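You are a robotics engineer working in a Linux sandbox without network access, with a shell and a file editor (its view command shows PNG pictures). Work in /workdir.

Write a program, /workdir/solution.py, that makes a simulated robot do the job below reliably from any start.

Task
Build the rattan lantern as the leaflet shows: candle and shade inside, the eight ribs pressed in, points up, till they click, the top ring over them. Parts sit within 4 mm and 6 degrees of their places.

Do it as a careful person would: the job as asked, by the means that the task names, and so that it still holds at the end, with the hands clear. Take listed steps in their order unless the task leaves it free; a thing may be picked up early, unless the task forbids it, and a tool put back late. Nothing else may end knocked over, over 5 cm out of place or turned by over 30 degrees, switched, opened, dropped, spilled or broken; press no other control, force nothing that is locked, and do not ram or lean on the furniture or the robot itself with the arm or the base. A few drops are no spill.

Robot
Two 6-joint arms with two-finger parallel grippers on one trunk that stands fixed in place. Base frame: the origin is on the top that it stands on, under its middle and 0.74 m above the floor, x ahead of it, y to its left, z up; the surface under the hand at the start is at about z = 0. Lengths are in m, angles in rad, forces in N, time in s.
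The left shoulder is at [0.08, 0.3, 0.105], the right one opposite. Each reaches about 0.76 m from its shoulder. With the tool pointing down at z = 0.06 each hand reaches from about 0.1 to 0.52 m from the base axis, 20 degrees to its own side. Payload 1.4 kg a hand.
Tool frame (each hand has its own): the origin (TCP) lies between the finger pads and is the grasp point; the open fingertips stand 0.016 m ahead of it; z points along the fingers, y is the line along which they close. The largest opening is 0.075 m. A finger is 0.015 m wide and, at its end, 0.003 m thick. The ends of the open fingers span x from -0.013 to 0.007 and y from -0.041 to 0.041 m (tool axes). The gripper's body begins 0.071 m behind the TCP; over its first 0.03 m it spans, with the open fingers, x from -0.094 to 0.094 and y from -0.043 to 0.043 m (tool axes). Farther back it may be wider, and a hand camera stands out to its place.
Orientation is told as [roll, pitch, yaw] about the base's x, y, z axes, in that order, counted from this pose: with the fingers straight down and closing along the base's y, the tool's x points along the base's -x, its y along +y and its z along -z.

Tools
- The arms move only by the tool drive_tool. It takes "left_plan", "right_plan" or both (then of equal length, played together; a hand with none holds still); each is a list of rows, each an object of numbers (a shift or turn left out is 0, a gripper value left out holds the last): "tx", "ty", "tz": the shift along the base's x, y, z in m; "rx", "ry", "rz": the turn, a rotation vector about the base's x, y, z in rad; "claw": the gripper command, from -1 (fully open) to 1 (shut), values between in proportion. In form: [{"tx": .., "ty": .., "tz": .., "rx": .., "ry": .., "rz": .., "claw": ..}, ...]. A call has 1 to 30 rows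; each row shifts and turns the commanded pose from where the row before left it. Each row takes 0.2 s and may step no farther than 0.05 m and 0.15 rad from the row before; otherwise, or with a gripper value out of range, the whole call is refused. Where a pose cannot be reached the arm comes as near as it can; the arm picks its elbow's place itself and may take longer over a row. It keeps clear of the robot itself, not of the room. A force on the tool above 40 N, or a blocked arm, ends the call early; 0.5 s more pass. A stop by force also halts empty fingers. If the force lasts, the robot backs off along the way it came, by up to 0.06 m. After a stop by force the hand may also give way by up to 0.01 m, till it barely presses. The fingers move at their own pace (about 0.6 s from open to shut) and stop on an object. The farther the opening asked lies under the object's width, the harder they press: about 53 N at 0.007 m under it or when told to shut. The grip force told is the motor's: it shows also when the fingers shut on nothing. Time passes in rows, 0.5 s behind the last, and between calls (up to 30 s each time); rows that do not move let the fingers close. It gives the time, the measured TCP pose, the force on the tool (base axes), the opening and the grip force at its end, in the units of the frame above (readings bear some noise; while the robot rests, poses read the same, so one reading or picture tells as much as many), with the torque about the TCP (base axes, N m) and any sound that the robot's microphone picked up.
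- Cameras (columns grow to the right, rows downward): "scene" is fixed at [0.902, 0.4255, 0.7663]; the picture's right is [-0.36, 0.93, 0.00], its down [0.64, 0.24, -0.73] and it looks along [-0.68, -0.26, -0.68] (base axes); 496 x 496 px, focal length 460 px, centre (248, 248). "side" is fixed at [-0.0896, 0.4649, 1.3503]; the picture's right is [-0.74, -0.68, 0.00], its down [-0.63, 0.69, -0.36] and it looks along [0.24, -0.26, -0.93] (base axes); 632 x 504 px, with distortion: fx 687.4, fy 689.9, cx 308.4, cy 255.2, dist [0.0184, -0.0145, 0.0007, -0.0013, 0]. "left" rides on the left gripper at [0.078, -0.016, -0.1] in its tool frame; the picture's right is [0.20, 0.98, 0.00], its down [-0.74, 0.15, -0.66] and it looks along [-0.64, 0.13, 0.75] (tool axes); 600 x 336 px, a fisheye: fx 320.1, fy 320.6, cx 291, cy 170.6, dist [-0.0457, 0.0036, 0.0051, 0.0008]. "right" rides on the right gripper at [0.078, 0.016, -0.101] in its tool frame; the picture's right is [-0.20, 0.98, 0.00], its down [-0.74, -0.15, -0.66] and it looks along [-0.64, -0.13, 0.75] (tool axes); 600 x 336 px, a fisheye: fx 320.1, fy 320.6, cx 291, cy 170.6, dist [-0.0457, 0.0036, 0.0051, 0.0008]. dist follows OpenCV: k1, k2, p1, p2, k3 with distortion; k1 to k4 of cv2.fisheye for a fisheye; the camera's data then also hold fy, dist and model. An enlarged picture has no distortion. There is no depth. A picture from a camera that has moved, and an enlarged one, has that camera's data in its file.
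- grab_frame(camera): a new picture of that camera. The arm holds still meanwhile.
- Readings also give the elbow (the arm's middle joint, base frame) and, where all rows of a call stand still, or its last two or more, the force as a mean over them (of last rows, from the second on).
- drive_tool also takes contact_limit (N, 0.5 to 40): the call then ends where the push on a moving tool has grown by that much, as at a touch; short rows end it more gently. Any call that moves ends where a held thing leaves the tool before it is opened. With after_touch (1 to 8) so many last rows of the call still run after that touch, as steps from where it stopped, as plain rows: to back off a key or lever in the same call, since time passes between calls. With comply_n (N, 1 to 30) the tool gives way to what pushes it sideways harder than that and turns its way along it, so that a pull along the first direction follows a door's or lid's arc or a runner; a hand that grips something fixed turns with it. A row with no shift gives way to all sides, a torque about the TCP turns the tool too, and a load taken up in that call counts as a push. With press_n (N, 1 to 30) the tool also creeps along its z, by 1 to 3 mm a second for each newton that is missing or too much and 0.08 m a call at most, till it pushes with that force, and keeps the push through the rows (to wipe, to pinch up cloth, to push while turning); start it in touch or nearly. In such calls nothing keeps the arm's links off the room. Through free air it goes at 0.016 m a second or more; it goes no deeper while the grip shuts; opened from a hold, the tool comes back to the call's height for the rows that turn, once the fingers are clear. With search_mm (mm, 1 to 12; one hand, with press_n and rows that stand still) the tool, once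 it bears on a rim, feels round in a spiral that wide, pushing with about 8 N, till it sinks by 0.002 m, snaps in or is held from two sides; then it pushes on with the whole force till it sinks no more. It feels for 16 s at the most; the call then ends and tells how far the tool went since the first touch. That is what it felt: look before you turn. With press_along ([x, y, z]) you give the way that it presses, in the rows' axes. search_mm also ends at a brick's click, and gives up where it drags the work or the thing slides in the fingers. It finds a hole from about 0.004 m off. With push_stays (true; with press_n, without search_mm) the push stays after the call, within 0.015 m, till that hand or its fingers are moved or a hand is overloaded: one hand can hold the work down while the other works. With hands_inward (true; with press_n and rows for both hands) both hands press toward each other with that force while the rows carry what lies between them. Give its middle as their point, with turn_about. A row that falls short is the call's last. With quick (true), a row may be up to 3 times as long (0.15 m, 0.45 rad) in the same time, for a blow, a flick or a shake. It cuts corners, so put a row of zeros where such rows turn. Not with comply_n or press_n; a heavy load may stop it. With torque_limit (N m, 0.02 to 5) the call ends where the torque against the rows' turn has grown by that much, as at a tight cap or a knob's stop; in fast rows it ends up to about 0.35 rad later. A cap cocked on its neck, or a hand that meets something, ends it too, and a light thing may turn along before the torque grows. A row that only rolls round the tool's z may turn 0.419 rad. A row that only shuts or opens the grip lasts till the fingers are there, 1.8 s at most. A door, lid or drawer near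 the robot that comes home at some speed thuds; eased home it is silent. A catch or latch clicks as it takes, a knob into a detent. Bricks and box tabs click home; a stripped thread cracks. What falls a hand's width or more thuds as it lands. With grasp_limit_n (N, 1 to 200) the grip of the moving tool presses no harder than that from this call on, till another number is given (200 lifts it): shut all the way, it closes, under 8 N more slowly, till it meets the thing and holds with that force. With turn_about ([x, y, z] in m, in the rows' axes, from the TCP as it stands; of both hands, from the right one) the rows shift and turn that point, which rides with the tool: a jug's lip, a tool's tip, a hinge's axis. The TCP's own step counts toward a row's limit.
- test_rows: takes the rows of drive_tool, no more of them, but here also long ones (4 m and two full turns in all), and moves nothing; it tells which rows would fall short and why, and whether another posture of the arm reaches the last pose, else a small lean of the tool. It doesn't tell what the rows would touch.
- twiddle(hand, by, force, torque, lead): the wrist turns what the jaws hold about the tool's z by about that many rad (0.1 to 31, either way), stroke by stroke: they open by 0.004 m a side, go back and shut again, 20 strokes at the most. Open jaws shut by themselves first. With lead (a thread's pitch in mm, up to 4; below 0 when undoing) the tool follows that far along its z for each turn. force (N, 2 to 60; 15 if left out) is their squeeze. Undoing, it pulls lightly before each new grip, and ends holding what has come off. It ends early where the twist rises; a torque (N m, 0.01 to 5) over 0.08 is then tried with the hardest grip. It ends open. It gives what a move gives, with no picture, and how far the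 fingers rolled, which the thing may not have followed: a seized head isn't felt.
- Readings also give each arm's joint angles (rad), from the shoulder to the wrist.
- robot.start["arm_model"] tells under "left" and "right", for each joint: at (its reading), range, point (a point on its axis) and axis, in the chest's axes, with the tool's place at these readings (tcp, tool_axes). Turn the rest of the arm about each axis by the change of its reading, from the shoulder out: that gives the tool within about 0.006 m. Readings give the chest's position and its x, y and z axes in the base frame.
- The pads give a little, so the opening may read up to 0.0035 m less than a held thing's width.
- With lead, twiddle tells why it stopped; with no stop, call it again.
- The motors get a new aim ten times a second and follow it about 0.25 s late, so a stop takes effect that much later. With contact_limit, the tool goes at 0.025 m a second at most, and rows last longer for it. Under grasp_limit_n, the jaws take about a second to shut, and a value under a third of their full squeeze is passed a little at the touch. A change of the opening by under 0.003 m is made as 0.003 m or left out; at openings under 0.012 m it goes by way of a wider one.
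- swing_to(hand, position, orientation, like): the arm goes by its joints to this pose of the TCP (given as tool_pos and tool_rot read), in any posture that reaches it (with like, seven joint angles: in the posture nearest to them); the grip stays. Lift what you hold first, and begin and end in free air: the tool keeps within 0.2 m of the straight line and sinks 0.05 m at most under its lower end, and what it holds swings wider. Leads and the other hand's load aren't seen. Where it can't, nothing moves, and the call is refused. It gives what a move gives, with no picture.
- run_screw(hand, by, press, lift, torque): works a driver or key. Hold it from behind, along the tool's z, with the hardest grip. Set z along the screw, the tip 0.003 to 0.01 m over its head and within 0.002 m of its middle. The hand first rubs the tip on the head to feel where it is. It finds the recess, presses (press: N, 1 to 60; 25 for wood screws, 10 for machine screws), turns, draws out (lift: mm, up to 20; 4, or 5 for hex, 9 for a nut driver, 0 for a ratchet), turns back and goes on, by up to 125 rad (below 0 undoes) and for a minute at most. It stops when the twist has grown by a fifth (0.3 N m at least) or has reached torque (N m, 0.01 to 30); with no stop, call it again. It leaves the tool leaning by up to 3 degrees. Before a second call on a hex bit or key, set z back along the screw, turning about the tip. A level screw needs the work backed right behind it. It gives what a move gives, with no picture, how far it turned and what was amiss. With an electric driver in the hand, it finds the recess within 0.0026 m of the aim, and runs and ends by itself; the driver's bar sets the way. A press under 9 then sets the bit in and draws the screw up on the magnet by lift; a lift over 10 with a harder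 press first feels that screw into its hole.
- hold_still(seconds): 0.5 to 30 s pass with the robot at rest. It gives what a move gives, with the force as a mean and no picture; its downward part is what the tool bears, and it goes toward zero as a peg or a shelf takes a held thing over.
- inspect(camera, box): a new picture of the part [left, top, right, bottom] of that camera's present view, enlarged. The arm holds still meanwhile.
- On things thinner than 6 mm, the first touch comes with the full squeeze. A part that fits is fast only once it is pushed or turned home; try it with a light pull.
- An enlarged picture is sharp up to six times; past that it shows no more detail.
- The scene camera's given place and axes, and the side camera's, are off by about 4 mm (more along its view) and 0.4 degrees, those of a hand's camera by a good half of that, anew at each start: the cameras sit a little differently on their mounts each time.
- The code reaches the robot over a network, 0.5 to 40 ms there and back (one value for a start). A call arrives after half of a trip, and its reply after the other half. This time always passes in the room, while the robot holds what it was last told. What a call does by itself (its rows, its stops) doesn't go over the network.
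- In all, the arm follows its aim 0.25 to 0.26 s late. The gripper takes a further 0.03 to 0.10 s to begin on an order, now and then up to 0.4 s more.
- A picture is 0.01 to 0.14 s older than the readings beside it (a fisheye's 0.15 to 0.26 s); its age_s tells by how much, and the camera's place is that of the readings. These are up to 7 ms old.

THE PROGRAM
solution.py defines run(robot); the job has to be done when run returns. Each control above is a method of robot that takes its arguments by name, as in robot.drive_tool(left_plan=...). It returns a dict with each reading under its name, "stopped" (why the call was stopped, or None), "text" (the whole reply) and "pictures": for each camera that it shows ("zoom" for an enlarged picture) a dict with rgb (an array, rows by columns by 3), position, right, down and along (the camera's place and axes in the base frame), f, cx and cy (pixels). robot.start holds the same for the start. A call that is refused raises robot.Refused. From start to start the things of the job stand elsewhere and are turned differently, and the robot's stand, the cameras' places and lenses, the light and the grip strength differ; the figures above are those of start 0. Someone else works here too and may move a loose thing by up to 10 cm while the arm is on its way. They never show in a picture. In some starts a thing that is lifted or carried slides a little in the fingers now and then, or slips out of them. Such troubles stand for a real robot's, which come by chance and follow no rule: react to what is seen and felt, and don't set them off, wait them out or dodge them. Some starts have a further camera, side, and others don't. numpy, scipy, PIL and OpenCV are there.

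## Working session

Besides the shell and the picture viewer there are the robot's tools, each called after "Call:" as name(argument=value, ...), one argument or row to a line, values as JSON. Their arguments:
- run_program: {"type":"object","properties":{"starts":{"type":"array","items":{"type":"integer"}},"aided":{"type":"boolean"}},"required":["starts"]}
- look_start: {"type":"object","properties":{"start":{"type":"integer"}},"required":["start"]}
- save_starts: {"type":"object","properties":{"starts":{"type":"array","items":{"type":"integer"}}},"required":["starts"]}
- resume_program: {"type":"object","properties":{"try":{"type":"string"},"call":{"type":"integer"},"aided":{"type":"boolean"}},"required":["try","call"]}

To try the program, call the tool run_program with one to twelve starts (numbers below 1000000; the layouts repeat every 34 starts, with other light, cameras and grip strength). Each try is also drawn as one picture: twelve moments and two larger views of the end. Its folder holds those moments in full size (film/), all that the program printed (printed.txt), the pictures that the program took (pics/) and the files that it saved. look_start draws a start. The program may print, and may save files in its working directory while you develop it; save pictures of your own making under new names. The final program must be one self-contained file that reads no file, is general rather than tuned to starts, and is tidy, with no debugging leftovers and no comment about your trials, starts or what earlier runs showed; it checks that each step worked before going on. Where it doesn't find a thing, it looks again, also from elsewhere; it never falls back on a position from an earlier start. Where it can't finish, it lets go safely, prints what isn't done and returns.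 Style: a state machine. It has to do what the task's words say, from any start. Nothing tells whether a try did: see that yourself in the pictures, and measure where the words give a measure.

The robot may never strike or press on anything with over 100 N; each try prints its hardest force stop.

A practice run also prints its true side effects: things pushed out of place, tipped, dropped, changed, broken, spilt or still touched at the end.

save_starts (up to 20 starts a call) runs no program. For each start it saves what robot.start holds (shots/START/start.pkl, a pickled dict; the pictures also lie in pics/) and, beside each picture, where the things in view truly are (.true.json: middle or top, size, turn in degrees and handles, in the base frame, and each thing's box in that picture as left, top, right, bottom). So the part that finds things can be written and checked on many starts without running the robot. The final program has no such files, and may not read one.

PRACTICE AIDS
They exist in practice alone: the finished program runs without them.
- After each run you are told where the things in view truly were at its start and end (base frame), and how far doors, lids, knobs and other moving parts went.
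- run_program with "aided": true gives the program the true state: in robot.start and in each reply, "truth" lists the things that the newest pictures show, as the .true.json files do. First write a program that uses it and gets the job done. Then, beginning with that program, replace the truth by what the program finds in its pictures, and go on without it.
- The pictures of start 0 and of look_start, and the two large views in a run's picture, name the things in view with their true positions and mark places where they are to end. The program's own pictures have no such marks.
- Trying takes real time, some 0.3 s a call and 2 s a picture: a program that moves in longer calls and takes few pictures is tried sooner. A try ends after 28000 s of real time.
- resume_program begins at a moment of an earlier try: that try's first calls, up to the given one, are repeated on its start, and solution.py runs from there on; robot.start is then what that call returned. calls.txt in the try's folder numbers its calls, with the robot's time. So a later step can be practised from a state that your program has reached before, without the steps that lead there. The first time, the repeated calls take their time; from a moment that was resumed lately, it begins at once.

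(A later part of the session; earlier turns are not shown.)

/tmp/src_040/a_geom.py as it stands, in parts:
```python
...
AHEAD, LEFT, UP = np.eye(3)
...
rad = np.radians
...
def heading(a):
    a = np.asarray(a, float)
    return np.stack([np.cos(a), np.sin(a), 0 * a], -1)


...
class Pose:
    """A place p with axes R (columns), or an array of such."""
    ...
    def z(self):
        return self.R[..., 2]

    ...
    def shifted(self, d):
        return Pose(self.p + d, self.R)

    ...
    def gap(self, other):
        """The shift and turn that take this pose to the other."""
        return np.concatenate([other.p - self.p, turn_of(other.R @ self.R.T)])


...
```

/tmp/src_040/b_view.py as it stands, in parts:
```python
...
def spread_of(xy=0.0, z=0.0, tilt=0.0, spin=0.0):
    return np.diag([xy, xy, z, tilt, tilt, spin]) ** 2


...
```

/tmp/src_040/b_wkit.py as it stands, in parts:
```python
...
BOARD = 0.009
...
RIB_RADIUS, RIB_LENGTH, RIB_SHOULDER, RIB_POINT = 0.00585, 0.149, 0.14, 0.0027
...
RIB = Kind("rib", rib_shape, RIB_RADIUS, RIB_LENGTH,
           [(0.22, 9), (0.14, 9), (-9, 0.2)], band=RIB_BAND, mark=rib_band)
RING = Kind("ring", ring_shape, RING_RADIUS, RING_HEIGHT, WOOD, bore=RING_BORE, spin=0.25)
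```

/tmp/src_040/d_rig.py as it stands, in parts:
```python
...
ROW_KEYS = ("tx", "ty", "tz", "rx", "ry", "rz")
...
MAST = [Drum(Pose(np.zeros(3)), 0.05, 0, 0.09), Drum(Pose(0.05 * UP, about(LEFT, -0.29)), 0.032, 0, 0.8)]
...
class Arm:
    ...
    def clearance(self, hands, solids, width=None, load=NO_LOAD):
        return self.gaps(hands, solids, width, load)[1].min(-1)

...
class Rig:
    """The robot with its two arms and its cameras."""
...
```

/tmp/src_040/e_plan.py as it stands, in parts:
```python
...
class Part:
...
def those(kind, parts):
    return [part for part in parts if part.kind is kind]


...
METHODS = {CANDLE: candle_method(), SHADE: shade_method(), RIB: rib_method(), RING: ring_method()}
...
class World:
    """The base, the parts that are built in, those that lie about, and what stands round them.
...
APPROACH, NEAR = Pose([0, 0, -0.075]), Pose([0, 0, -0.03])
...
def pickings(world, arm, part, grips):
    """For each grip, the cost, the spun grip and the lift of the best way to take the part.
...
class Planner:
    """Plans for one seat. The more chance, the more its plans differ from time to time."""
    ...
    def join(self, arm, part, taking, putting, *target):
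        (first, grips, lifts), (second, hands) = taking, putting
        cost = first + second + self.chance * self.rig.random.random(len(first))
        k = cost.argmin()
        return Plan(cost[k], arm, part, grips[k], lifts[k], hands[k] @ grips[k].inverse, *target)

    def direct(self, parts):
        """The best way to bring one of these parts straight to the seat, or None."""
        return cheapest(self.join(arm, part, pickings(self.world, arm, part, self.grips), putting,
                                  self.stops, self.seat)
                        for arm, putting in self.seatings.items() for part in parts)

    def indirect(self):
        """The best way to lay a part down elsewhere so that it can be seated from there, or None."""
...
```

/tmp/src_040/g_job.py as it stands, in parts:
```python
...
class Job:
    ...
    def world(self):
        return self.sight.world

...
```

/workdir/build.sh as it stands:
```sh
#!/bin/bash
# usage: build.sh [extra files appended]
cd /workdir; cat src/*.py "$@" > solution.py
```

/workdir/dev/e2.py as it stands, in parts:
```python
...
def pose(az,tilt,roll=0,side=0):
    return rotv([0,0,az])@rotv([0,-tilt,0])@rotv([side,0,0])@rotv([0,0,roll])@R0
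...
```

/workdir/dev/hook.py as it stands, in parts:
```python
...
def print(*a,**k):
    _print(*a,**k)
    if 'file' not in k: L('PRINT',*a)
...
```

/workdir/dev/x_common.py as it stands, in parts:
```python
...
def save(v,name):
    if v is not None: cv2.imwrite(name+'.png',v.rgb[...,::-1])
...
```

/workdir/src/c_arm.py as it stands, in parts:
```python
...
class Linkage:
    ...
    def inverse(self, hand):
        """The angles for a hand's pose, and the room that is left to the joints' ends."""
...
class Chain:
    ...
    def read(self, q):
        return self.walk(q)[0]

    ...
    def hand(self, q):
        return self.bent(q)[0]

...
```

```bash
cd /workdir && cat src/d_rig.py
```

```text
# ---------------------------------------------------------------- driving and looking

OPEN_WIDTH = 0.075
ROW_KEYS = ("tx", "ty", "tz", "rx", "ry", "rz")
NO_LOAD = np.zeros((0, 4))

# Balls that fill a finger (x, z, radius) and the rest of the hand (x, y, z, radius), in mm.
FINGER = np.array([(-2, 14, 2), (5, 14, 2), (-10, 4, 2.5), (-2, 4, 2.5), (5, 4, 2.5),
                   (-20, -7, 3), (-8, -7, 3), (4, -7, 3), (-31, -19, 4), (-19, -19, 4),
                   (-8, -19, 4), (3, -19, 4), (-43, -34, 7), (-28, -34, 7), (-13, -34, 7),
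                   (1, -34, 7), (-60, -54, 12), (-32, -54, 12), (-4, -54, 12), (-85, -63, 12)]) / 1e3
PALM = np.array([(x, y, -80, 14) for x in (-82, -56, -30, -5) for y in (-31, 0, 31)]
                + [(-44, 0, z, 32) for z in (-110, -145, -180)] + [(-82, 0, -100, 18)]) / 1e3
LINK_RADII = [0.058] + [0.046] * 8
MAST = [Drum(Pose(np.zeros(3)), 0.05, 0, 0.09), Drum(Pose(0.05 * UP, about(LEFT, -0.29)), 0.032, 0, 0.8)]


class Trouble(Exception):
    """A step did not go as planned; the text tells what was seen or felt."""


@dataclass
class Wish:
    """A view that is wanted: of the needed points, from about this distance and elevation (degrees).

    It should show the welcome points too, come from another side than the eyes in unlike,
    and have none of the twins behind the points.
    """
    needed: np.ndarray
    distance: float
    elevation: float
    unlike: tuple = ()
    welcome: tuple = ()
    twins: tuple = ()


class Arm:
    """Poses here are true ones; only aim and reading are in the motors' terms."""

    def __init__(self, rig, side):
        self.rig, self.side = rig, side
        self.chain = Chain(rig.robot.start, side)
        self.linkage = Linkage(self.chain)
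        self.foot = self.linkage.foot
        self.column = Drum(Pose(self.foot), 0.06, 0, 0.25)
        self.plinth = Block(Pose(self.foot), [-0.052, -0.118, 0], [0.052, 0.118, 0.064])
        stalk = np.linspace([-0.015, 0, -0.125], self.chain.mount.at([0, 0, -0.011]), 8)
        self.palm = np.vstack([PALM, np.c_[stalk, [0.006] * 7 + [0.02]]])
        self.load, self.lag = NO_LOAD, np.zeros(6)
        self.note(rig.robot.start)
        self.aim = self.reading

    def note(self, reply):
        side = self.side
        self.reading = Pose(reply[side + "_tool_pos"], from_rpy(reply[side + "_tool_rot"]))
        self.width = reply[side + "_grip_width"]
        q = np.array(reply[side + "_joint angles"])[self.chain.used]
        exact = self.chain.solve(self.reading, q, true=False, margin=-0.05)
        self.q = q if exact is None else exact

    @property
    def hand(self):
        return self.chain.hand(self.q)

    @property
    def other(self):
        return self.rig.arms["left" if self.side == "right" else "right"]

    def hand_balls(self, width=None):
        """The hand as balls (x, y, z, radius) in its own frame."""
        x, z, r = FINGER.T
        y = (self.width if width is None else width) / 2 + r
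        return np.vstack([np.c_[x, y, z, r], np.c_[x, -y, z, r], self.palm])

    def balls(self, hands, width=None, load=NO_LOAD):
        """The arm with its hand and a load as centres and radii, for each of these hand poses."""
        joints = self.linkage.forward(self.linkage.inverse(hands)[0])[1]
        shoulder, elbow, knuckle, wrist = np.moveaxis(joints, -2, 0)
        motor = wrist + 0.066 * unit(np.cross(wrist - knuckle, np.cross(UP, wrist - self.foot)))
        links = [*np.linspace(elbow, knuckle, 6), *np.linspace(shoulder, elbow, 5)[2:4], motor]
        own = np.vstack([self.hand_balls(width), load])
        return (np.concatenate([np.stack(links, -2), hands.at(own[:, :3])], -2),
                np.r_[LINK_RADII, own[:, 3]])

    def solid(self, hand=None, load=NO_LOAD):
        return Balls(*self.balls(hand or self.hand, load=load))

    def gaps(self, hands, solids, width=None, load=NO_LOAD):
        """For each hand pose, the balls' centres and their gaps to the solids and the arms' feet."""
        centres, radii = self.balls(hands, width, load)
        gaps = nearest([*solids, self.other.column, self.other.plinth], centres)
        hand = np.s_[..., len(LINK_RADII):]
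        gaps[hand] = np.minimum(gaps, nearest([self.column, self.plinth], centres))[hand]
        return centres, gaps - radii

    def clearance(self, hands, solids, width=None, load=NO_LOAD):
        return self.gaps(hands, solids, width, load)[1].min(-1)

    def angles_for(self, hand):
        q = self.chain.solve(hand, self.linkage.inverse(hand)[0])
        if q is None:
            raise Trouble(f"a pose is out of the {self.side} arm's reach")
        return q

    def send(self, aims, opening=None, step=0.045, **options):
        """Command these read poses in rows no longer than the step, once they have proved to be in reach."""
        poses = [self.aim]
        for aim in aims:
            start, gap = poses[-1], poses[-1].gap(aim)
            count = int(max(norm(gap[:3]) / step, norm(gap[3:]) / min(0.145, 6 * step))) + 1
            poses += [start.nudged(gap * k / count) for k in range(1, count + 1)]
        rows = [dict(zip(ROW_KEYS, map(float, a.gap(b)))) for a, b in zip(poses, poses[1:])]
        if opening is not None:
            rows[0]["claw"] = float(np.clip(1 - 2 * opening / OPEN_WIDTH, -1, 1))
        for first in range(0, len(rows), 30):
            plan = {self.side + "_plan": rows[first:first + 30]}
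            if opening is None and "fall short" in self.rig.call("test_rows", **plan)["text"]:
                raise Trouble(f"a move is out of the {self.side} arm's reach")
            reply = self.rig.call("drive_tool", **plan, **options)
            self.aim = poses[min(first + 30, len(rows))]
            if reply["stopped"] or "out of reach" in reply["text"]:
                self.aim = self.reading
                raise Trouble(f"the {self.side} arm {reply['stopped'] or 'fell short'}")

    def grip(self, opening):
        self.send([self.aim], opening)

    def move(self, *goals, step=0.02, touching=False):
        """Go in straight lines through these poses; in free air, learn how far the joints lag."""
        angles = [self.angles_for(goal) for goal in goals]
        self.send([self.chain.read(q + self.lag) for q in angles], step=step)
        if not touching:
            self.lag = np.clip(self.lag + 0.7 * (angles[-1] - self.q), -0.04, 0.04)

    def press(self, goal, forces, done):
        """Push straight down toward the goal, harder step by step till done() holds, and ease off."""
        bias = self.lag
        with suppress(Trouble):
            for k, force in enumerate(takewhile(lambda _: not done(), forces)):
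                q = self.angles_for(goal.shifted(UP * min(0, self.hand.p[2] - goal.p[2])))
                if k > 0:
                    bias = bias + 0.7 * (q - self.q)
                aim = self.chain.read(q + bias - force * self.linkage.yielding(self.q))
                self.send([self.aim.nudged(self.aim.gap(aim) / 2), aim])
        self.move(goal.shifted(UP * (self.hand.p[2] - goal.p[2])), step=0.01, touching=True)

    def can_press(self, hands, force):
        """For each hand pose, whether the pose to be commanded for this push is clear of the robot."""
        q = self.linkage.inverse(hands)[0]
        aims = self.linkage.forward(q - force * self.linkage.yielding(q))[0]
        return (self.linkage.inverse(aims)[1] > 0.02) & (self.clearance(aims, MAST) > 0.005)

    def touch_down(self):
        """Lower the hand till it or its load meets something."""
        with suppress(Trouble):
            for _ in range(8):
                self.send([self.aim.shifted(-0.04 * UP)], step=0.01, contact_limit=8)

    def rise(self, height=0.24):
        """Lift the hand over the things on the table, leaning and shifting it as its reach needs."""
        hand = self.hand
        if hand.p[2] < height - 0.02:
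            out = heading(bearing(hand.p - self.foot))
            lean, back, short = grid(rad(np.arange(-21, 60, 7)), np.arange(-2, 5) * 0.03, np.arange(4) / 4)
            steps = np.hstack([np.outer((1 - short) * (height - hand.p[2]), UP) - np.outer(back, out),
                               np.outer(lean, np.cross(out, UP))])
            rooms = [self.linkage.inverse(hand.nudged(share * steps))[1] for share in (0.5, 1)]
            shortfall = np.maximum([[0.1], [0.2]] - np.array(rooms), 0).sum(0)
            cost = abs(lean) + 8 * abs(back) + 8 * short + 30 * shortfall
            with suppress(Trouble):
                self.move(hand.nudged(steps[cost.argmin()]))

    def route(self, goal, solids):
        """Joint angles between which the arm can sweep freely to the goal, or None."""
        solids = solids + [self.other.solid(load=self.other.load)]
        ends = self.linkage.inverse(self.hand)[0], self.linkage.inverse(goal)[0]
        low, high = self.linkage.limits.T + [[0.1], [-0.1]]
        places, room = self.gaps(self.linkage.forward(np.array(ends))[0], solids, load=self.load)

        def free(angles):
            """Near an end, each ball may be as close to things as it is there."""
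            centres, gaps = self.gaps(self.linkage.forward(angles)[0], solids, load=self.load)
            wanted = (room - 0.003 + 0.15 * norm(centres[:, None] - places, axis=-1)).min(1)
            return (gaps > np.minimum(wanted, 0.022)).all(-1)

        def passable(a, b):
            way = np.linspace(a, b, int(np.abs(b - a).max() / 0.03) + 2)
            return free(way[2::5]).all() and free(way).all()

        if passable(*ends):
            return []
        random = self.rig.random
        for scatter in 0.15, 0.2, 0.3, 0.45:
            along = random.uniform(-0.1, 1.1, (200, 1))
            spread = scatter * np.minimum(0.3 + 3 * np.abs(along * (1 - along)), 1) * SWAY
            nodes = random.normal(ends[0] + along * (ends[1] - ends[0]), spread)
            nodes = nodes[((nodes > low) & (nodes < high)).all(1)]
            nodes = nodes[self.linkage.inverse(self.linkage.forward(nodes)[0])[1] > 0.1]
            nodes = np.vstack([ends, nodes[free(nodes)]])
            way = shortest_way(nodes, passable)
            if way is not None:
                return way
        return None

    def travel(self, goal, solids, opening=None):
        """Go to the goal round the solids and the other arm, and only there set the fingers'
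        opening; tell whether there was a way."""
        vias = self.route(goal, solids)
        if vias is None:
            return False
        aims, start, self.lag = [], self.q, np.zeros(6)
        for stop in [*(self.linkage.forward(via)[0] for via in vias), goal]:
            end = self.chain.solve(stop, self.linkage.inverse(stop)[0], margin=0.02)
            if end is None:
                return False
            hands = self.linkage.forward(np.linspace(start, end, 9))[0]
            gaps = np.array([hands[k].gap(hands[k + 1]) for k in range(8)]).reshape(8, 2, 3)
            count = int(8 * (norm(gaps, axis=-1) / [0.035, 0.12]).max()) + 1
            shares = np.r_[0.4, np.arange(1, count), count - 0.3, count] / count
            aims += [self.chain.read(start + (end - start) * share) for share in shares]
            start = end
        self.send(aims)
        if norm(self.hand.p - goal.p) > 0.025:
            raise Trouble(f"the {self.side} arm did not arrive")
        if opening is not None and abs(opening - self.width) > 0.003:
            self.grip(opening)
        return True

    def vantages(self, wish, screens):
        """Hand poses for the wished view past the screens, the best first, and how much each misses."""
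        random, count = self.rig.random, 12000
        needed, distance, elevation = wish.needed, wish.distance, rad(wish.elevation)
        points, middle = np.vstack([needed, *wish.welcome]), np.mean(needed, axis=0)
        lens, mount = self.rig.lenses[self.side], self.chain.mount
        far = distance * np.exp(random.normal(0, 0.22, count))
        high = np.clip(random.normal(elevation, 0.28, count), 0.15, 1.55)
        around, spin = random.uniform(-np.pi, np.pi, (2, count))
        out = np.cos(high)[:, None] * heading(around) + np.sin(high)[:, None] * UP
        rays = lens.ray(random.uniform([0.15, 0.12], [0.85, 0.45], (count, 2)) * lens.size)
        eyes = Pose(middle + far[:, None] * out, about(out, spin) @ swing(rays, -out))
        hands = eyes @ mount.inverse
        angles, room = self.linkage.inverse(hands)
        cost = (2 * np.log(far / distance) ** 2 + (high - elevation) ** 2
                + 0.05 * np.abs(angles - self.q).sum(-1) + 0.05 * (angles[:, 4] - np.pi / 2) ** 2)
        for eye in wish.unlike:
            cost += np.maximum(out @ unit(eye - middle), 0) ** 4
        keep = np.flatnonzero((room > 0.12) & (np.minimum(hands.p, eyes.p)[:, 0] > 0.04))
        keep = keep[np.argsort(cost[keep])[:1200]]
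        hands, eyes, cost = hands[keep], eyes[keep], cost[keep]
        local, own = hands.inverse.at(points), self.hand_balls(0)
        seen = (lens.inside(lens.project(mount.local(local)), 15)
                & ~Balls(own[:, :3], own[:, 3]).hides(local, mount.p)
                & ~hidden_by(screens, points, eyes.p[:, None])
                & ~hidden_by(wish.twins, 3 * points - 2 * eyes.p[:, None], eyes.p[:, None]))
        missed = 1 - seen[:, :len(needed)].mean(1)
        order = np.argsort(cost + 4 * missed + 1.5 * (1 - seen.mean(1)))
        return hands[order], missed[order]

    def go_to_any(self, hands, solids, margin, opening=None):
        """Travel to the first of these poses that is free and has a way; tell whether one had."""
        crowd, tried = solids + [self.other.solid(load=self.other.load)], 0
        for first in range(0, len(hands.p), 60):
            some = hands[first:first + 60]
            for k in np.flatnonzero(self.clearance(some, crowd) > margin):
                if self.travel(some[k], solids, opening):
                    return True
                tried += 1
                if tried == 3:
                    return False
        return False

    def rests(self):
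        """Poses in which the arm is drawn back and up, the outward ones first."""
        azimuth, reach = grid(rad(np.array([30, 50, 10, 70, -10, -30, -50])), [0.22, 0.3])
        azimuth = azimuth * np.sign(self.foot[1])
        return Pose(self.foot + reach[:, None] * heading(azimuth) + 0.28 * UP, tool_axes(azimuth, rad(38)))


SWAY = np.array([0.7, 1, 1, 1, 0.5, 0.5])


def shortest_way(nodes, passable):
    """The nodes on a short way from the first to the second, testing only the steps it needs."""
    lengths = norm((nodes[:, None] - nodes) / SWAY, axis=-1)
    costs, sure = lengths + lengths ** 2 / 3 + 0.3, set()
    for _ in range(90):
        before, way = dijkstra(costs, indices=1, return_predecessors=True)[1], [0]
        while way[-1] > 1 or len(way) == 1:
            way.append(before[way[-1]])
        if way[-1] != 1:
            return None
        for a, b in zip(way, way[1:]):
            if (a, b) not in sure and not passable(nodes[a], nodes[b]):
                costs[a, b] = costs[b, a] = np.inf
                break
            sure.add((a, b))
        else:
            return list(nodes[way[1:-1]])
    return None


class Rig:
    """The robot with its two arms and its cameras."""

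    def __init__(self, robot):
        self.robot, self.random, self.clicks = robot, np.random.default_rng(0), 0
        self.arms = {side: Arm(self, side) for side in ("left", "right")}
        pictures = robot.start["pictures"]
        self.lenses = {name: Lens(picture) for name, picture in pictures.items()}
        self.fixed = {name: (camera_pose(picture), spread_of(0.005, 0.005, 0.007, 0.007))
                      for name, picture in pictures.items() if name not in self.arms}

    def call(self, control, **arguments):
        """Use a control, note the readings, and keep count of the push fits that are heard to be home."""
        reply = getattr(self.robot, control)(**arguments)
        for arm in self.arms.values():
            if arm.side + "_tool_pos" in reply:
                arm.note(reply)
        heard = reply.get("heard") or ""
        self.clicks += heard.count("snap") - heard.count("pop")
        return reply

    def eye(self, name):
        if name in self.fixed:
            return self.fixed[name]
        arm = self.arms[name]
        return arm.chain.camera_doubt(arm.q)

    def solids(self):
        return [solid for arm in self.arms.values() for solid in (arm.solid(), arm.column)]

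    def sees(self, name, points, screens):
        """The share of these points that the camera has in plain sight."""
        eye, lens = self.eye(name)[0], self.lenses[name]
        return np.mean(lens.inside(lens.project(eye.local(points)))
                       & ~hidden_by(self.solids() + screens, points, eye.p))

    def view(self, name, picture):
        angles = self.arms[name].q if name in self.arms else None
        return View(name, picture, *self.eye(name), angles, self.solids())

    def frame(self, name):
        return self.view(name, self.call("grab_frame", camera=name)["pictures"][name])

    def zoom(self, name, points, margin=0.01):
        """An enlarged view of the space round these points."""
        eye, lens = self.eye(name)[0], self.lenses[name]
        cloud = np.reshape(points, (-1, 1, 3)) + margin * np.vstack([np.eye(3), -np.eye(3)])
        uv = np.clip(lens.project(eye.local(cloud.reshape(-1, 3))), 0, lens.size)
        low, high = uv.min(0), uv.max(0)
        side = np.minimum(max((high - low).max(), lens.size.max() / 6), lens.size)
        low = np.clip((low + high - side) / 2, 0, lens.size - side)
        box = [int(v) for v in (*low, *(low + side))]
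        return self.view(name, self.call("inspect", camera=name, box=box)["pictures"]["zoom"])

    def learn(self, fit):
        """Better a camera's pose from a fit of its one view to something that is known."""
        view = fit.views[0]
        eye, firmness = fit.sighting()
        if view.name in self.arms:
            self.arms[view.name].chain.learn(view.angles, eye, firmness)
        else:
            pose, doubt = self.fixed[view.name]
            doubt = np.linalg.inv(np.linalg.inv(doubt) + firmness)
            self.fixed[view.name] = pose.nudged(doubt @ firmness @ pose.gap(eye)), doubt
```

View /workdir/runs/042_start5100/film.png

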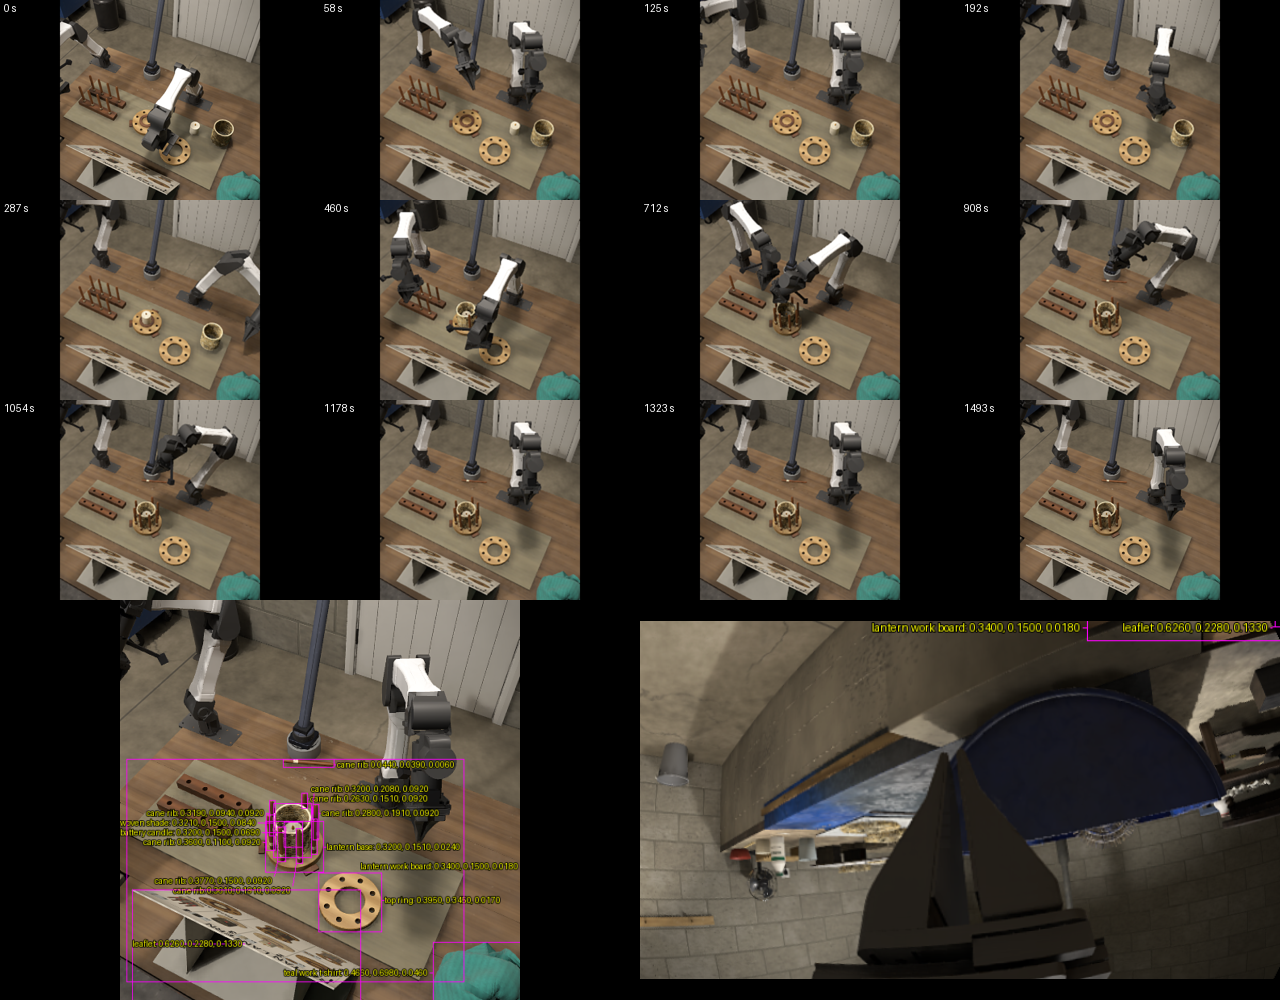

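```bash
cd /workdir && cat src/e_plan.py
```

```text
# ---------------------------------------------------------------- what is where, and how to move it

@dataclass(eq=False)
class Part:
    kind: Kind
    pose: Pose
    doubt: np.ndarray = None

    def solid(self, margin=0.0):
        return self.kind.solid(self.pose, margin)

    @property
    def middle(self):
        return self.kind.middle(self.pose)


def those(kind, parts):
    return [part for part in parts if part.kind is kind]


@dataclass
class Method:
    """How a kind is handled.

    grips are hand poses in the part's frame; each may be spun round the part's axis. Their costs
    count for seating the part, and are infinite for those that only serve to move it elsewhere.
    The part rests at the height seat over the base's underside and meets its guide at mouth over
    that. It comes there by the stops (outward, upward), lined up at the last to within slack, and
    is lowered by the stages, which are heights over its seat. It may end so proud of it.
    """
    grips: Pose
    costs: np.ndarray
    spins: int
    width: float
    opening: float
    seat: float
    mouth: float
    stops: tuple
    slack: float
    stages: tuple = (0.009, -0.003)
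    proud: float = 0.0025


ACROSS = (-65, -90, -115, 65, 90, 115)


def grips_round(lean, short, height):
    """Grips across a round body, leaning from its axis, with the TCP so far short of the axis."""
    return Pose(np.outer(height, UP) - np.outer(short * np.sign(lean), AHEAD), tool_axes(0, rad(lean)))


def candle_method():
    lean, short, height = np.array(
        [(a, 0, 0.036) for a in range(-60, 76, 15)]
        + [(a, 0.008, h) for a in ACROSS for h in (0.014, 0.029, 0.044)]).T
    return Method(grips_round(lean, short, height), np.where(short, np.inf, 0.5 * (rad(lean) - 0.3) ** 2),
                  spins=36, width=2 * CANDLE_RADIUS, opening=0.066, seat=BASE_HEIGHT, mouth=0.0075,
                  stops=((0, 0.03), (0, 0.012)), slack=0.001)


def shade_method():
    lean, side, over = grid(rad(np.array([0, 10, 20, 30, 40, 50, 60, 68])), [-1, 1], [0, np.pi])
    height = SHADE_HEIGHT / 2 - np.where(lean < 1, 0.008, 0.003)
    grips = Pose(np.outer(side, SHADE_RIM * LEFT) + np.outer(height, UP), tool_axes(0, lean))
    return Method(Pose(SHADE_HEIGHT / 2 * UP, about(AHEAD, over)) @ grips,
                  np.where(over, np.inf, 3 * (lean - 0.45) ** 2),
                  spins=24, width=2 * SHADE_WIRE + 0.001, opening=0.042, seat=BASE_HEIGHT, mouth=0.0075,
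                  stops=((0, FLAME_TOP + 0.018), (0, 0.025), (0, 0.013)), slack=0.0015)


def rib_method():
    """A rib that lies can only be taken with the fingers' very ends."""
    neck = RIB_LENGTH - 0.013
    lean, short, height = np.array(
        [(a, 0.003, neck) for a in range(10, 70, 7)] + [(a, 0.011, neck) for a in (55, 65, 80)]
        + [(a, 0.011, h) for a in ACROSS for h in (0.02, 0.07, 0.12)]).T
    return Method(grips_round(lean, short, height),
                  np.where(height == neck, (rad(lean) - 0.7) ** 2 + 100 * short, np.inf),
                  spins=36, width=0.012, opening=0.032, seat=BASE_HEIGHT - HOLE_DEPTH, mouth=HOLE_DEPTH,
                  stops=((0.022, HOLE_DEPTH + 0.025), (0, HOLE_DEPTH + 0.004)), slack=0.001,
                  stages=(HOLE_DEPTH + 0.0015, 0.005), proud=0.001)


def ring_method():
    lean, side, spin = grid(rad(np.arange(10, 51, 10)), [-1, 1], rad(np.array([0, 15, 30])))
    tips = 0.016 * np.cos(lean) + 0.007 * np.sin(lean)
    places = np.outer(side, (RING_RADIUS + RING_BORE) / 2 * LEFT) + np.outer(tips + 0.002, UP)
    stand_out = RIB_LENGTH - HOLE_DEPTH - SHADE_HEIGHT
    return Method(Pose(np.zeros(3), about(UP, spin)) @ Pose(places, tool_axes(0, lean)),
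                  2 * (lean - 0.35) ** 2,
                  spins=8, width=RING_RADIUS - RING_BORE, opening=0.058, seat=BASE_HEIGHT + SHADE_HEIGHT,
                  mouth=stand_out, stops=((0, stand_out + 0.02), (0, stand_out + 0.005)), slack=0.0012,
                  stages=(0.031, 0.025, 0.019, 0.013, 0.007, 0.0005))


METHODS = {CANDLE: candle_method(), SHADE: shade_method(), RIB: rib_method(), RING: ring_method()}
TABLE = Block(Pose(np.zeros(3)), [-1, -2, -1], [2, 2, BOARD])
BACKDROP = 0.165
UNSEEN = Block(Pose(np.zeros(3)), [0.13, -2, -1], [2, 2, 0.165])


class World:
    """The base, the parts that are built in, those that lie about, and what stands round them.

    tried lists the hand poses with which a part was to be taken; a second try had better differ.
    """

    def __init__(self, base):
        self.base, self.built, self.loose, self.racks, self.tried = base, [], [], [], []
        self.open_seats = [Part(kind, base @ Pose(place + method.seat * UP))
                           for kind, method in METHODS.items()
                           for place in (HOLES if kind is RIB else np.zeros((1, 3)))]
        self.board = base.p + lattice(np.linspace(-0.1, 0.14, 12), np.linspace(-0.38, 0.38, 30), [0])

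    def backdrop(self, shift=0.0):
        """The space behind the board, where the leaflet stands."""
        front = Pose(self.base.p + BACKDROP * AHEAD + shift, about(LEFT, 0.45))
        return Block(front, [0, -0.45, 0], [0.4, 0.45, 0.28])

    def screens(self, but=None, margin=0.0):
        """The solids that can hide something."""
        parts = [Part(BASE, self.base)] + self.built + self.loose
        return [part.solid(margin) for part in parts if part is not but] + self.racks

    def obstacles(self, but=None, leeway=0.0):
        """All that the arms keep clear of; that includes the space behind the board and beside it."""
        flames = [Drum(part.pose, 0.006, 0, FLAME_TOP)
                  for part in those(CANDLE, self.built + self.loose) if part is not but]
        collar = Drum(self.base, COLLAR_OUTER, 0, BASE_HEIGHT + 0.008)
        sides = [Block(Pose(self.base.p), [0.03, y, -1], [1, y + 0.6, 0.14]) for y in (-1.06, 0.46)]
        return self.screens(but) + flames + sides + MAST + [collar, self.backdrop(leeway * AHEAD)]

    def twins(self, kind, but=None):
        return [part.solid(0.002) for part in those(kind, self.built + self.loose) if part is not but]

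    def missing(self, kind):
        return len(those(kind, self.open_seats)) - len(those(kind, self.loose))

    def racks_under(self, parts):
        """Ribs that stand on the board stand in a rack, which runs on to the next of them."""
        feet = np.array([rib.pose.p * [1, 1, 0] for rib in those(RIB, parts)
                         if rib.pose.tilt < 0.3 and norm(rib.pose.p - self.base.p) > BASE_RADIUS])
        rows = [sorted(feet - foot, key=norm)[:2][-1] for foot in feet]
        return [Block(Pose(foot, about(UP, bearing(row))), [-0.03, -0.016, 0], [0.03, 0.016, 0.035])
                for foot, row in zip(feet, rows)]

    def note_racks(self):
        self.racks += [new for new in self.racks_under(self.loose)
                       if all(norm(rack.pose.p - new.pose.p) > 0.02 for rack in self.racks)]

    def shape(self, pose, eye):
        """The outline of the lantern as far as it is built, for a base at this pose."""
        edges = base_shape(pose, eye)
        for rib in those(RIB, self.built):
            edges += rib_waist(pose @ self.base.inverse @ rib.pose, eye)
        return edges

    def stops(self, seat):
        """The shifts from a seat to the stops on the way to it."""
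        out = unit((seat.pose.p - self.base.p) * [1, 1, 0])
        return [outward * out + upward * UP for outward, upward in METHODS[seat.kind].stops]

    def wish_for(self, seat, unlike=()):
        """The view that is needed to line a part up with its seat, with the base for reference."""
        kind, low = seat.kind, METHODS[seat.kind].mouth + 0.002
        points = kind.rims(seat.pose, (low, low + (0.045 if kind is RIB else kind.height)))
        base = self.base.at(1.15 * HOLES + (BASE_HEIGHT + 0.001) * UP)
        return Wish(points, 0.25 + kind.radius, 45, unlike, base, self.twins(kind))

    def free_places(self, part, arm):
        """Poses near this arm in which the part could rest on the board, clear of everything else."""
        kind, random = part.kind, arm.rig.random
        places = self.base.p + random.uniform([-0.08, -0.3, 0], [0.1, 0.34, 0], (8000, 3))
        places = places[np.argsort(norm(places - arm.foot, axis=1) > 0.52, kind="stable")[:4000]]
        count = len(places)
        lying = random.random(count) < max(0.9 * (part.pose.tilt > 1), {RIB: 1, CANDLE: 0.3}.get(kind, 0))
        axes = about(heading(random.uniform(-np.pi, np.pi, count)), lying * np.pi / 2)
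        middles = places + np.outer(np.where(lying, kind.radius, kind.height / 2), UP)
        poses = Pose(middles, axes) @ Pose(-kind.height / 2 * UP)
        balls = kind.balls(Pose(np.zeros(3)))
        gaps = nearest(self.obstacles(part), poses.at(balls[:, :3])) - balls[:, 3]
        return [poses[k] for k in np.flatnonzero(gaps.min(-1) > 0.025)[:60]]


@dataclass
class Plan:
    """Take the part with this grip, lift it so far, and bring it to the goal by these shifts."""
    cost: float
    arm: Arm
    part: Part
    grip: Pose
    lift: float
    goal: Pose = None
    stops: list = None
    seat: Part = None


APPROACH, NEAR = Pose([0, 0, -0.075]), Pose([0, 0, -0.03])
LIFTS = (0.12, 0.08, 0.05)
ASIDE = [0.05 * UP]


def spun(part, pose, grips):
    """Each grip spun round the part's axis; for a pose that lies, counted from straight above."""
    count = METHODS[part.kind].spins
    angles = bearing(pose.R[2]) * (pose.tilt > 1) + np.arange(count) * 2 * np.pi / count
    return Pose(np.zeros(3), about(UP, angles)) @ grips[:, None]


def lifted(pose, hands, height):
    """A standing part is drawn out along its axis."""
    return hands.shifted(height * (pose.z if pose.tilt < 0.35 else UP))


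def strain(arm, passes, solids, width, floor):
    """How awkward it is for the arm to go through these arrays of hand poses; inf where it can't."""
    angles, room = zip(*map(arm.linkage.inverse, passes))
    room = np.min(room, axis=0)
    q, able = angles[0], room > 0.1
    cost = 0.08 / np.maximum(room, 0.1) + 0.6 * (q[..., 4] - np.pi / 2) ** 2 + 0.1 * q[..., 5] ** 2
    gap = np.full(cost.shape, 0.02)
    for hands in passes:
        if able.any():
            centres, radii = arm.balls(hands[able], width)
            height = centres[..., 2] - radii - floor
            fingers = np.s_[..., len(LINK_RADII):len(LINK_RADII) + 2 * len(FINGER)]
            height[fingers] += 0.0135
            gaps = arm.clearance(hands[able], solids, width) * (height.min(-1) > 0.012)
            gap[able] = np.minimum(gap[able], gaps)
            able &= gap > 0.001
    return np.where(able, cost + 3 * (1 - gap / 0.02) ** 2, np.inf)


def pickings(world, arm, part, grips):
    """For each grip, the cost, the spun grip and the lift of the best way to take the part.

    Where a part has rolled behind the board, a finger may go there too.
    """
    method, grips = METHODS[part.kind], spun(part, part.pose, grips)
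    hands = part.pose @ grips
    rims = part.kind.rims(part.pose)
    floor = min(BOARD, rims[:, 2].min())
    solids = world.obstacles(part, max(0, rims[:, 0].max() + 0.018 - world.base.p[0] - BACKDROP))
    reached = [arm.linkage.inverse(lifted(part.pose, hands, height))[1] > 0.15 for height in LIFTS]
    lift = np.select(reached, LIFTS, LIFTS[-1])
    passes = [hands, hands @ APPROACH, lifted(part.pose, hands, lift[..., None])]
    cost = strain(arm, passes, solids, method.opening, floor) + 4 * (LIFTS[0] - lift)
    for old in world.tried:
        cost += 2 * np.exp(-(norm(hands.p - old.p, axis=-1) / 0.02) ** 2
                           - (norm(hands.R - old.R, axis=(-2, -1)) / 0.5) ** 2)
    best = np.arange(len(cost)), cost.argmin(1)
    return cost[best], grips[best], lift[best]


def placings(world, arm, part, grips, goal, stops):
    """For each grip, the cost and the hand pose of the best way to put the part down at the goal."""
    method = METHODS[part.kind]
    hands = goal @ spun(part, goal, grips)
    passes = [hands, hands.shifted(stops[0]), hands.shifted(0.035 * UP)]
    cost = strain(arm, passes, world.obstacles(part), method.width + 0.012, BOARD)
    if part.kind is RIB and goal.tilt < 1:
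        able = np.isfinite(cost)
        cost[able] += 1.5 * sum(~arm.can_press(hands[able], force) for force in (17, 23))
    best = np.arange(len(cost)), cost.argmin(1)
    return cost[best], hands[best]


def enters(part, seat):
    """Whether a part stands in the guide of this seat."""
    off = part.pose.p - seat.pose.p
    return norm(off[:2]) < 0.008 and off[2] < METHODS[part.kind].mouth and part.pose.tilt < 0.2


def blindness(world, arm, seat, hand, grips):
    """For each grip, a cost if neither the other arm's camera nor the arm's own could watch the seat."""
    wish, worker, watcher = world.wish_for(seat), arm.solid(hand), arm.other
    hands, missed = watcher.vantages(wish, world.screens() + [worker])
    free = watcher.clearance(hands[:360], world.obstacles() + [TABLE, worker], 0) > 0.035
    hidden = np.r_[missed[:360][free], [1] * 3][:3].mean()
    foot = (grips @ arm.chain.mount).inverse.p
    lens = arm.rig.lenses[arm.side]
    sheltered = hidden_by(world.screens(), wish.needed, (hand @ arm.chain.mount).p).mean()
    return 5 * hidden * np.where(lens.inside(lens.project(foot), 10), 0.3 + 0.7 * sheltered, 1)


def cheapest(plans):
    return min((plan for plan in plans if np.isfinite(plan.cost)), key=lambda plan: plan.cost, default=None)


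class Planner:
    """Plans for one seat. The more chance, the more its plans differ from time to time."""

    def __init__(self, world, rig, parts, seat, chance):
        self.world, self.rig, self.parts, self.seat, self.chance = world, rig, parts, seat, chance
        method = METHODS[seat.kind]
        fit = np.isfinite(method.costs)
        self.grips, self.stops, self.seatings = method.grips[fit], world.stops(seat), {}
        for arm in rig.arms.values():
            cost, hands = placings(world, arm, parts[0], self.grips, seat.pose, self.stops)
            if np.isfinite(cost).any():
                if seat.kind is RIB:
                    cost = cost + blindness(world, arm, seat, hands[cost.argmin()], self.grips)
                self.seatings[arm] = cost + method.costs[fit], hands

    def join(self, arm, part, taking, putting, *target):
        (first, grips, lifts), (second, hands) = taking, putting
        cost = first + second + self.chance * self.rig.random.random(len(first))
        k = cost.argmin()
        return Plan(cost[k], arm, part, grips[k], lifts[k], hands[k] @ grips[k].inverse, *target)

    def direct(self, parts):
        """The best way to bring one of these parts straight to the seat, or None."""
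        return cheapest(self.join(arm, part, pickings(self.world, arm, part, self.grips), putting,
                                  self.stops, self.seat)
                        for arm, putting in self.seatings.items() for part in parts)

    def indirect(self):
        """The best way to lay a part down elsewhere so that it can be seated from there, or None."""
        plans = []
        for part, arm in product(self.parts[:2], self.rig.arms.values()):
            cost, grips, lifts = pickings(self.world, arm, part, METHODS[part.kind].grips)
            best = np.argsort(cost)[:min(np.isfinite(cost).sum(), 8)]
            for place in self.world.free_places(part, arm) if len(best) else []:
                putting = placings(self.world, arm, part, grips[best], place, ASIDE)
                plans.append(self.join(arm, part, (cost[best], grips[best], lifts[best]), putting, ASIDE))
                if np.isfinite(plans[-1].cost):
                    plans[-1].cost += self.prospect(part, place)
        return cheapest(plans)

    def prospect(self, part, place):
        """The cost of seating the part if it lay at this place."""
        pose, part.pose = part.pose, place
        plan = self.direct([part])
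        part.pose = pose
        return 20 if plan is None else plan.cost


def rank_seats(world, rig):
    """Put those of the ribs' seats first that would be much harder to fill with the others filled."""
    seats, ribs = those(RIB, world.open_seats), those(RIB, world.loose)
    grips = METHODS[RIB].grips[np.isfinite(METHODS[RIB].costs)]
    supply = {arm: np.mean([min(pickings(world, arm, rib, grips)[0].min(), 5) for rib in ribs])
              for arm in rig.arms.values()}

    def effort(seat, filled):
        later = copy(world)
        later.built = world.built + [other for other in filled if other is not seat]
        seatings = Planner(later, rig, ribs, seat, 0).seatings
        return min([cost.min() + supply[arm] for arm, (cost, _) in seatings.items()] + [20])

    foot = min(supply, key=supply.get).foot
    world.open_seats[:len(seats)] = sorted(
        seats, key=lambda seat: effort(seat, []) - effort(seat, seats) - 3 * norm(seat.pose.p - foot))


def replan(world, arm, part, grip, seat):
    """A way to put down a part that is held with this grip: at the seat, or with None anywhere free."""
    stops, plans = world.stops(seat) if seat else ASIDE, []
    for place in [seat.pose] if seat else world.free_places(part, arm):
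        cost, hands = placings(world, arm, part, grip[None], place, stops)
        goal = hands[0] @ grip.inverse
        plans.append(Plan(cost[0] + 2 * place.tilt, arm, part, grip, 0, goal, stops, seat))
    return cheapest(plans)
```

```bash
cd /workdir && python - <<'EOF'
L=[l.split() for l in open('runs/042_start5100/calls.txt')]
for i in range(len(L)-1):
    if L[i][3]=='test_rows' and L[i+1][3]!='drive_tool' or (L[i][3]=='test_rows' and L[i+1][3]=='test_rows'): print([' '.join(x) for x in L[i-2:i+3]])
EOF
ls runs/042_start5100/pics | tail -3; grep -h "t short" runs/0[34]*/log.txt | cut -c1-330 | sort | uniq | head -12
```

```text
['1157 1479.0 s drive_tool', '1158 1479.0 s inspect', '1159 1479.5 s test_rows', '1160 1479.5 s test_rows', '1161 1483.3 s drive_tool']
985_zoom.png
988_zoom.json
988_zoom.png
```

```bash
cd /workdir && sed -n 1,60p src/b_wkit.py | grep -nE "^[A-Z_, ]+ =" ; cat dev/drop.py; cat dev/lib.py | head -40; python - <<'EOF'
import json,glob,numpy as np
from PIL import Image
fs=sorted(glob.glob('runs/042_start5100/pics/11[45]*_zoom.png'))
print(fs)
ims=[Image.open(f).convert('RGB').resize((420,420)) for f in fs[-3:]]
s=Image.new('RGB',(1260,420))
for i,m in enumerate(ims): s.paste(m,(420*i,0))
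s.save('/tmp/z.png')
for f in fs[-3:]:
    d=json.load(open(f[:-3]+'json')); print(f,{k:d[k] for k in d if k in('position','along','camera')})
EOF
```

```text
4:BOARD = 0.009
5:BASE_RADIUS, BASE_HEIGHT, BASE_HOLE, HOLE_DEPTH = 0.074, 0.0215, 0.00625, 0.013
6:COLLAR_INNER, COLLAR_OUTER, COLLAR_HEIGHT = 0.0239, 0.0384, 0.0057
7:HOLES = 0.057 * heading(np.arange(8) * np.pi / 4)
8:CANDLE_RADIUS, CANDLE_HEIGHT, FLAME_TOP = 0.023, 0.058, 0.075
9:SHADE_RIM, SHADE_WIRE, SHADE_HEIGHT = 0.043, 0.0025, 0.105
10:RIB_RADIUS, RIB_LENGTH, RIB_SHOULDER, RIB_POINT = 0.00585, 0.149, 0.14, 0.0027
11:RIB_BAND = (0.0295, 0.0437)
12:RING_RADIUS, RING_BORE, RING_HEIGHT, RING_HOLE = 0.074, 0.036, 0.016, 0.0067

# ===== injected drops
_R=np.random.default_rng(int(time.time()*1e6)%2**32+os.getpid()); _D=dict(armed=None,seen=set(),state='')
def _arm_drop(job):
    key=len(job.world.built); kind=job.plan.part.kind.name
    _D['armed']=None
    if key not in _D['seen'] or _OPT.get('AGAIN'):
        _D['seen'].add(key)
        if _R.random()<_OPT['DROP'].get(kind,0): _D['armed']='grasp' if _R.random()<_OPT.get('LIFT',0.3) else 'carry'
for _n in 'choose approach grasp carry align recover'.split():
    def _b(s,_n=_n):
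        _D['state']=_n
        if _n=='grasp' or (_n=='carry' and _OPT['RESUME'] and not _D['seen']): _arm_drop(s)
    _wrap(Job,_n,_b)
_call=Rig.call
def _dcall(s,control,**k):
    j=_JOB[0]
    if control=='drive_tool' and _D['armed']==_D['state'] and j.held is not None and len(k.get(j.plan.arm.side+'_plan',[]))>4:
        arm=j.plan.arm; rows=k[arm.side+'_plan']; N=len(rows)
        _D['armed']=None; n=min(max(int(N*_R.uniform(*_OPT.get('WHEN',(0.3,1.05)))),1),N); rows=rows[:n]
        for row in rows: arm.aim=arm.aim.nudged(np.array([row[x] for x in ROW_KEYS]))
        rows[-1]['claw']=float(np.clip(1-2*(arm.width+0.012)/OPEN_WIDTH,-1,1))
        r=_call(s,control,**{arm.side+'_plan':rows}); p=j.in_hand().pose
        if r['stopped']: arm.aim=arm.reading
        print('DROP',j.plan.part.kind.name,_D['state'],n,N,np.round((p.p-j.world.base.p)*1e3).tolist())
        arm.grip(0); raise Trouble('dropped')
    return _call(s,control,**k)
Rig.call=_dcall
import glob,pickle,json,sys,time,os
for _f in sorted(glob.glob('/workdir/src/*.py')): exec(compile(open(_f).read(),_f,'exec'))
np.set_printoptions(precision=2,suppress=True,linewidth=200)
def draw(fit,k=0,size=400):
    v=fit.views[k]; im=v.rgb.copy()
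    for t in fit.traces():
        if t.index==k:
            for u in t.uv: cv2.circle(im,tuple(int(a) for a in np.round(u*8)),10,(0,255,255),-1,cv2.LINE_AA,3)
    im=cv2.resize(im,(size,int(size*im.shape[0]/im.shape[1])),interpolation=cv2.INTER_AREA)
    cv2.putText(im,f'{v.name} {fit.seen[k]:.0f}/{fit.expected[k]}',(3,14),0,.5,(255,255,0),1)
    return im
def sheet(ims,n=4,name='/workdir/v/a.png'):
    h=max(i.shape[0] for i in ims); w=max(i.shape[1] for i in ims)
    ims=[np.pad(i,((0,h-i.shape[0]),(0,w-i.shape[1]),(0,0))) for i in ims]
    while len(ims)%n: ims.append(np.zeros_like(ims[0]))
    cv2.imwrite(name,np.vstack([np.hstack(ims[i:i+n]) for i in range(0,len(ims),n)])[...,::-1])
def load_pic(png):
    j=json.load(open(png[:-4]+'.json')); j['rgb']=cv2.imread(png)[...,::-1].copy(); return j
def tune(items,dims,its=6,width=.0015,fix=()):
    """items: (view,pose,shape(dims)->fn,free 'eye'|'part',hidden) ; joint fit of dims"""
    names=list(dims); d=dict(dims); items=[list(i) for i in items]
    for it in range(its):
        n=len(names); H=np.eye(n)*1e4; b=np.zeros(n); back=[]; stats={}
        for I in items:
            views,pose,shape,free,hid=I; A=[];D=[];r=[];w=[]
            for v in views:
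                es=shape(d)(pose,v.pose.p); ds=[shape({**d,k:d[k]+1e-6})(pose,v.pose.p) for k in names]
                for ei,e in enumerate(es):
                    keep=v.lens.inside(v.project(e.points),8)
                    if hid is not None: keep&=~hid(e.points,v.pose.p)
                    if keep.sum()<3 or any(len(x[ei].points)!=len(keep) for x in ds): continue
                    e=e.only(keep); t=Trace(0,v,e,v.pose,lever_of(e.points,pose.p))
                    o,c=t.offsets(width if it<3 else width/2)
                    A.append(np.einsum('ni,nij->nj',t.normal,t.J)/t.scale)
                    D.append(np.stack([((v.project(x[ei].points[keep])-t.uv)*t.normal).sum(1)/t.scale/1e-6 for x in ds],1))
                    r.append(o); w.append((c>.1)/(1+(o/(width/3 if it<3 else .0003))**2)**2/.0002**2); stats.setdefault(ei,[]).append(o[c>.1])
            A,D,r,w=map(np.concatenate,(A,D,r,w)); Hi=np.linalg.inv((A.T*w)@A+np.eye(6)*1e2); C=(A.T*w)@D
            H+=(D.T*w)@D-C.T@Hi@C; b+=(D.T*w)@r-C.T@Hi@((A.T*w)@r); back.append((Hi,C,(A.T*w)@r))
        for k in fix: H[names.index(k),names.index(k)]+=1e16
        s=np.linalg.solve(H,b)
['runs/042_start5100/pics/1151_zoom.png', 'runs/042_start5100/pics/1152_zoom.png', 'runs/042_start5100/pics/1157_zoom.png']
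runs/042_start5100/pics/1151_zoom.png {'position': [0.9514, 0.5594, 1.154], 'along': [-0.5479, -0.2983, -0.7815]}
runs/042_start5100/pics/1152_zoom.png {'position': [-0.3679, 1.1108, 0.6588], 'along': [0.4993, -0.7638, -0.4091]}
runs/042_start5100/pics/1157_zoom.png {'position': [0.0327, -0.1079, 0.121], 'along': [0.6331, 0.7443, -0.2127]}
```

View /tmp/z.png

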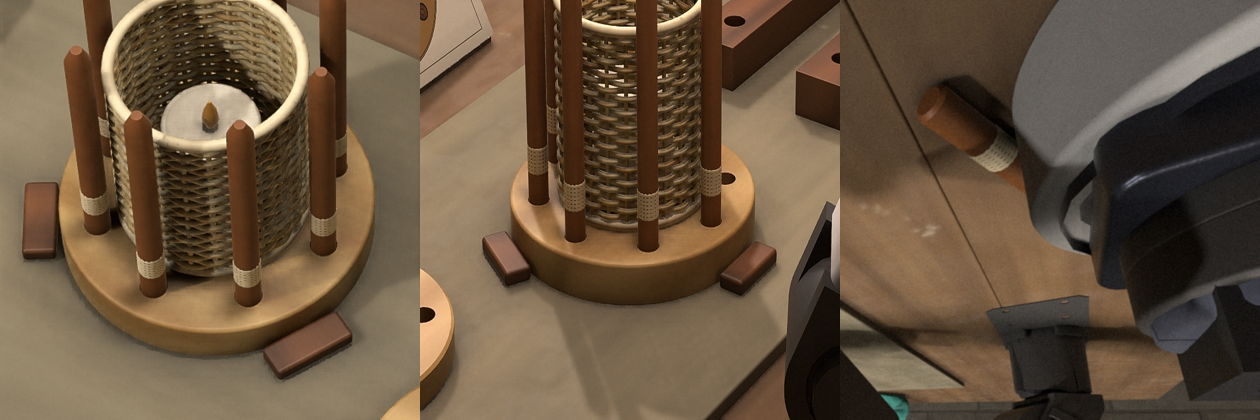

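```bash
cd /workdir && cat > dev/probe_mast.py <<'EOF'

def run(robot):
    rig=Rig(robot); world=World(Pose([0.32,0.15,BOARD]))
    seats=those(RIB,world.open_seats); keep=seats[5]
    world.built=[s for s in world.open_seats if s.kind is not RING and s is not keep]
    world.open_seats=[keep,world.open_seats[-1]]
    d=heading(rad(112)); R=np.c_[np.cross(UP,d),UP,d]; R=np.c_[np.cross(R[:,1],d),R[:,1],d]
    rib=Part(RIB,Pose(np.array([0.044,0.039,0.006])-RIB_LENGTH/2*d,R),spread_of())
    world.loose=[rib,Part(RING,Pose([0.395,0.345,BOARD]))]
    for arm in rig.arms.values():
        c,g,l=pickings(world,arm,rib,METHODS[RIB].grips); print(arm.side,arm.foot.round(3),np.degrees(arm.linkage.limits[0]).round(),c.round(1).tolist())
    for k in range(8):
        pl=Planner(world,rig,[rib],keep,k/2); plan=pl.direct([rib]) or pl.indirect()
        if plan is None: print('none'); continue
        arm=plan.arm; hand=rib.pose@plan.grip; world.tried.append(hand)
        qa=arm.linkage.inverse(hand@APPROACH)[0]; up=arm.linkage.inverse((hand@APPROACH).shifted(0.1*UP))[0]
        poses=[arm.aim]+[arm.chain.read(arm.q+(up-arm.q)*s) for s in np.linspace(0,1,13)[1:]]+[arm.chain.read(arm.linkage.inverse(hand@Pose([0,0,z]))[0]) for z in np.linspace(-0.075,0,6)]
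        rows=[dict(zip(ROW_KEYS,map(float,a.gap(b)))) for a,b in zip(poses,poses[1:])]
        t=robot.test_rows(**{arm.side+'_plan':rows})['text']
        print(k,arm.side,'seat',plan.seat is not None,'cost %.1f'%plan.cost,hand.p.round(3),hand.z.round(2),'clear',arm.clearance(hand,MAST,0.032).round(3),'\n   ',t[:700])
EOF
./build.sh dev/probe_mast.py
```

```text
(no output)
```

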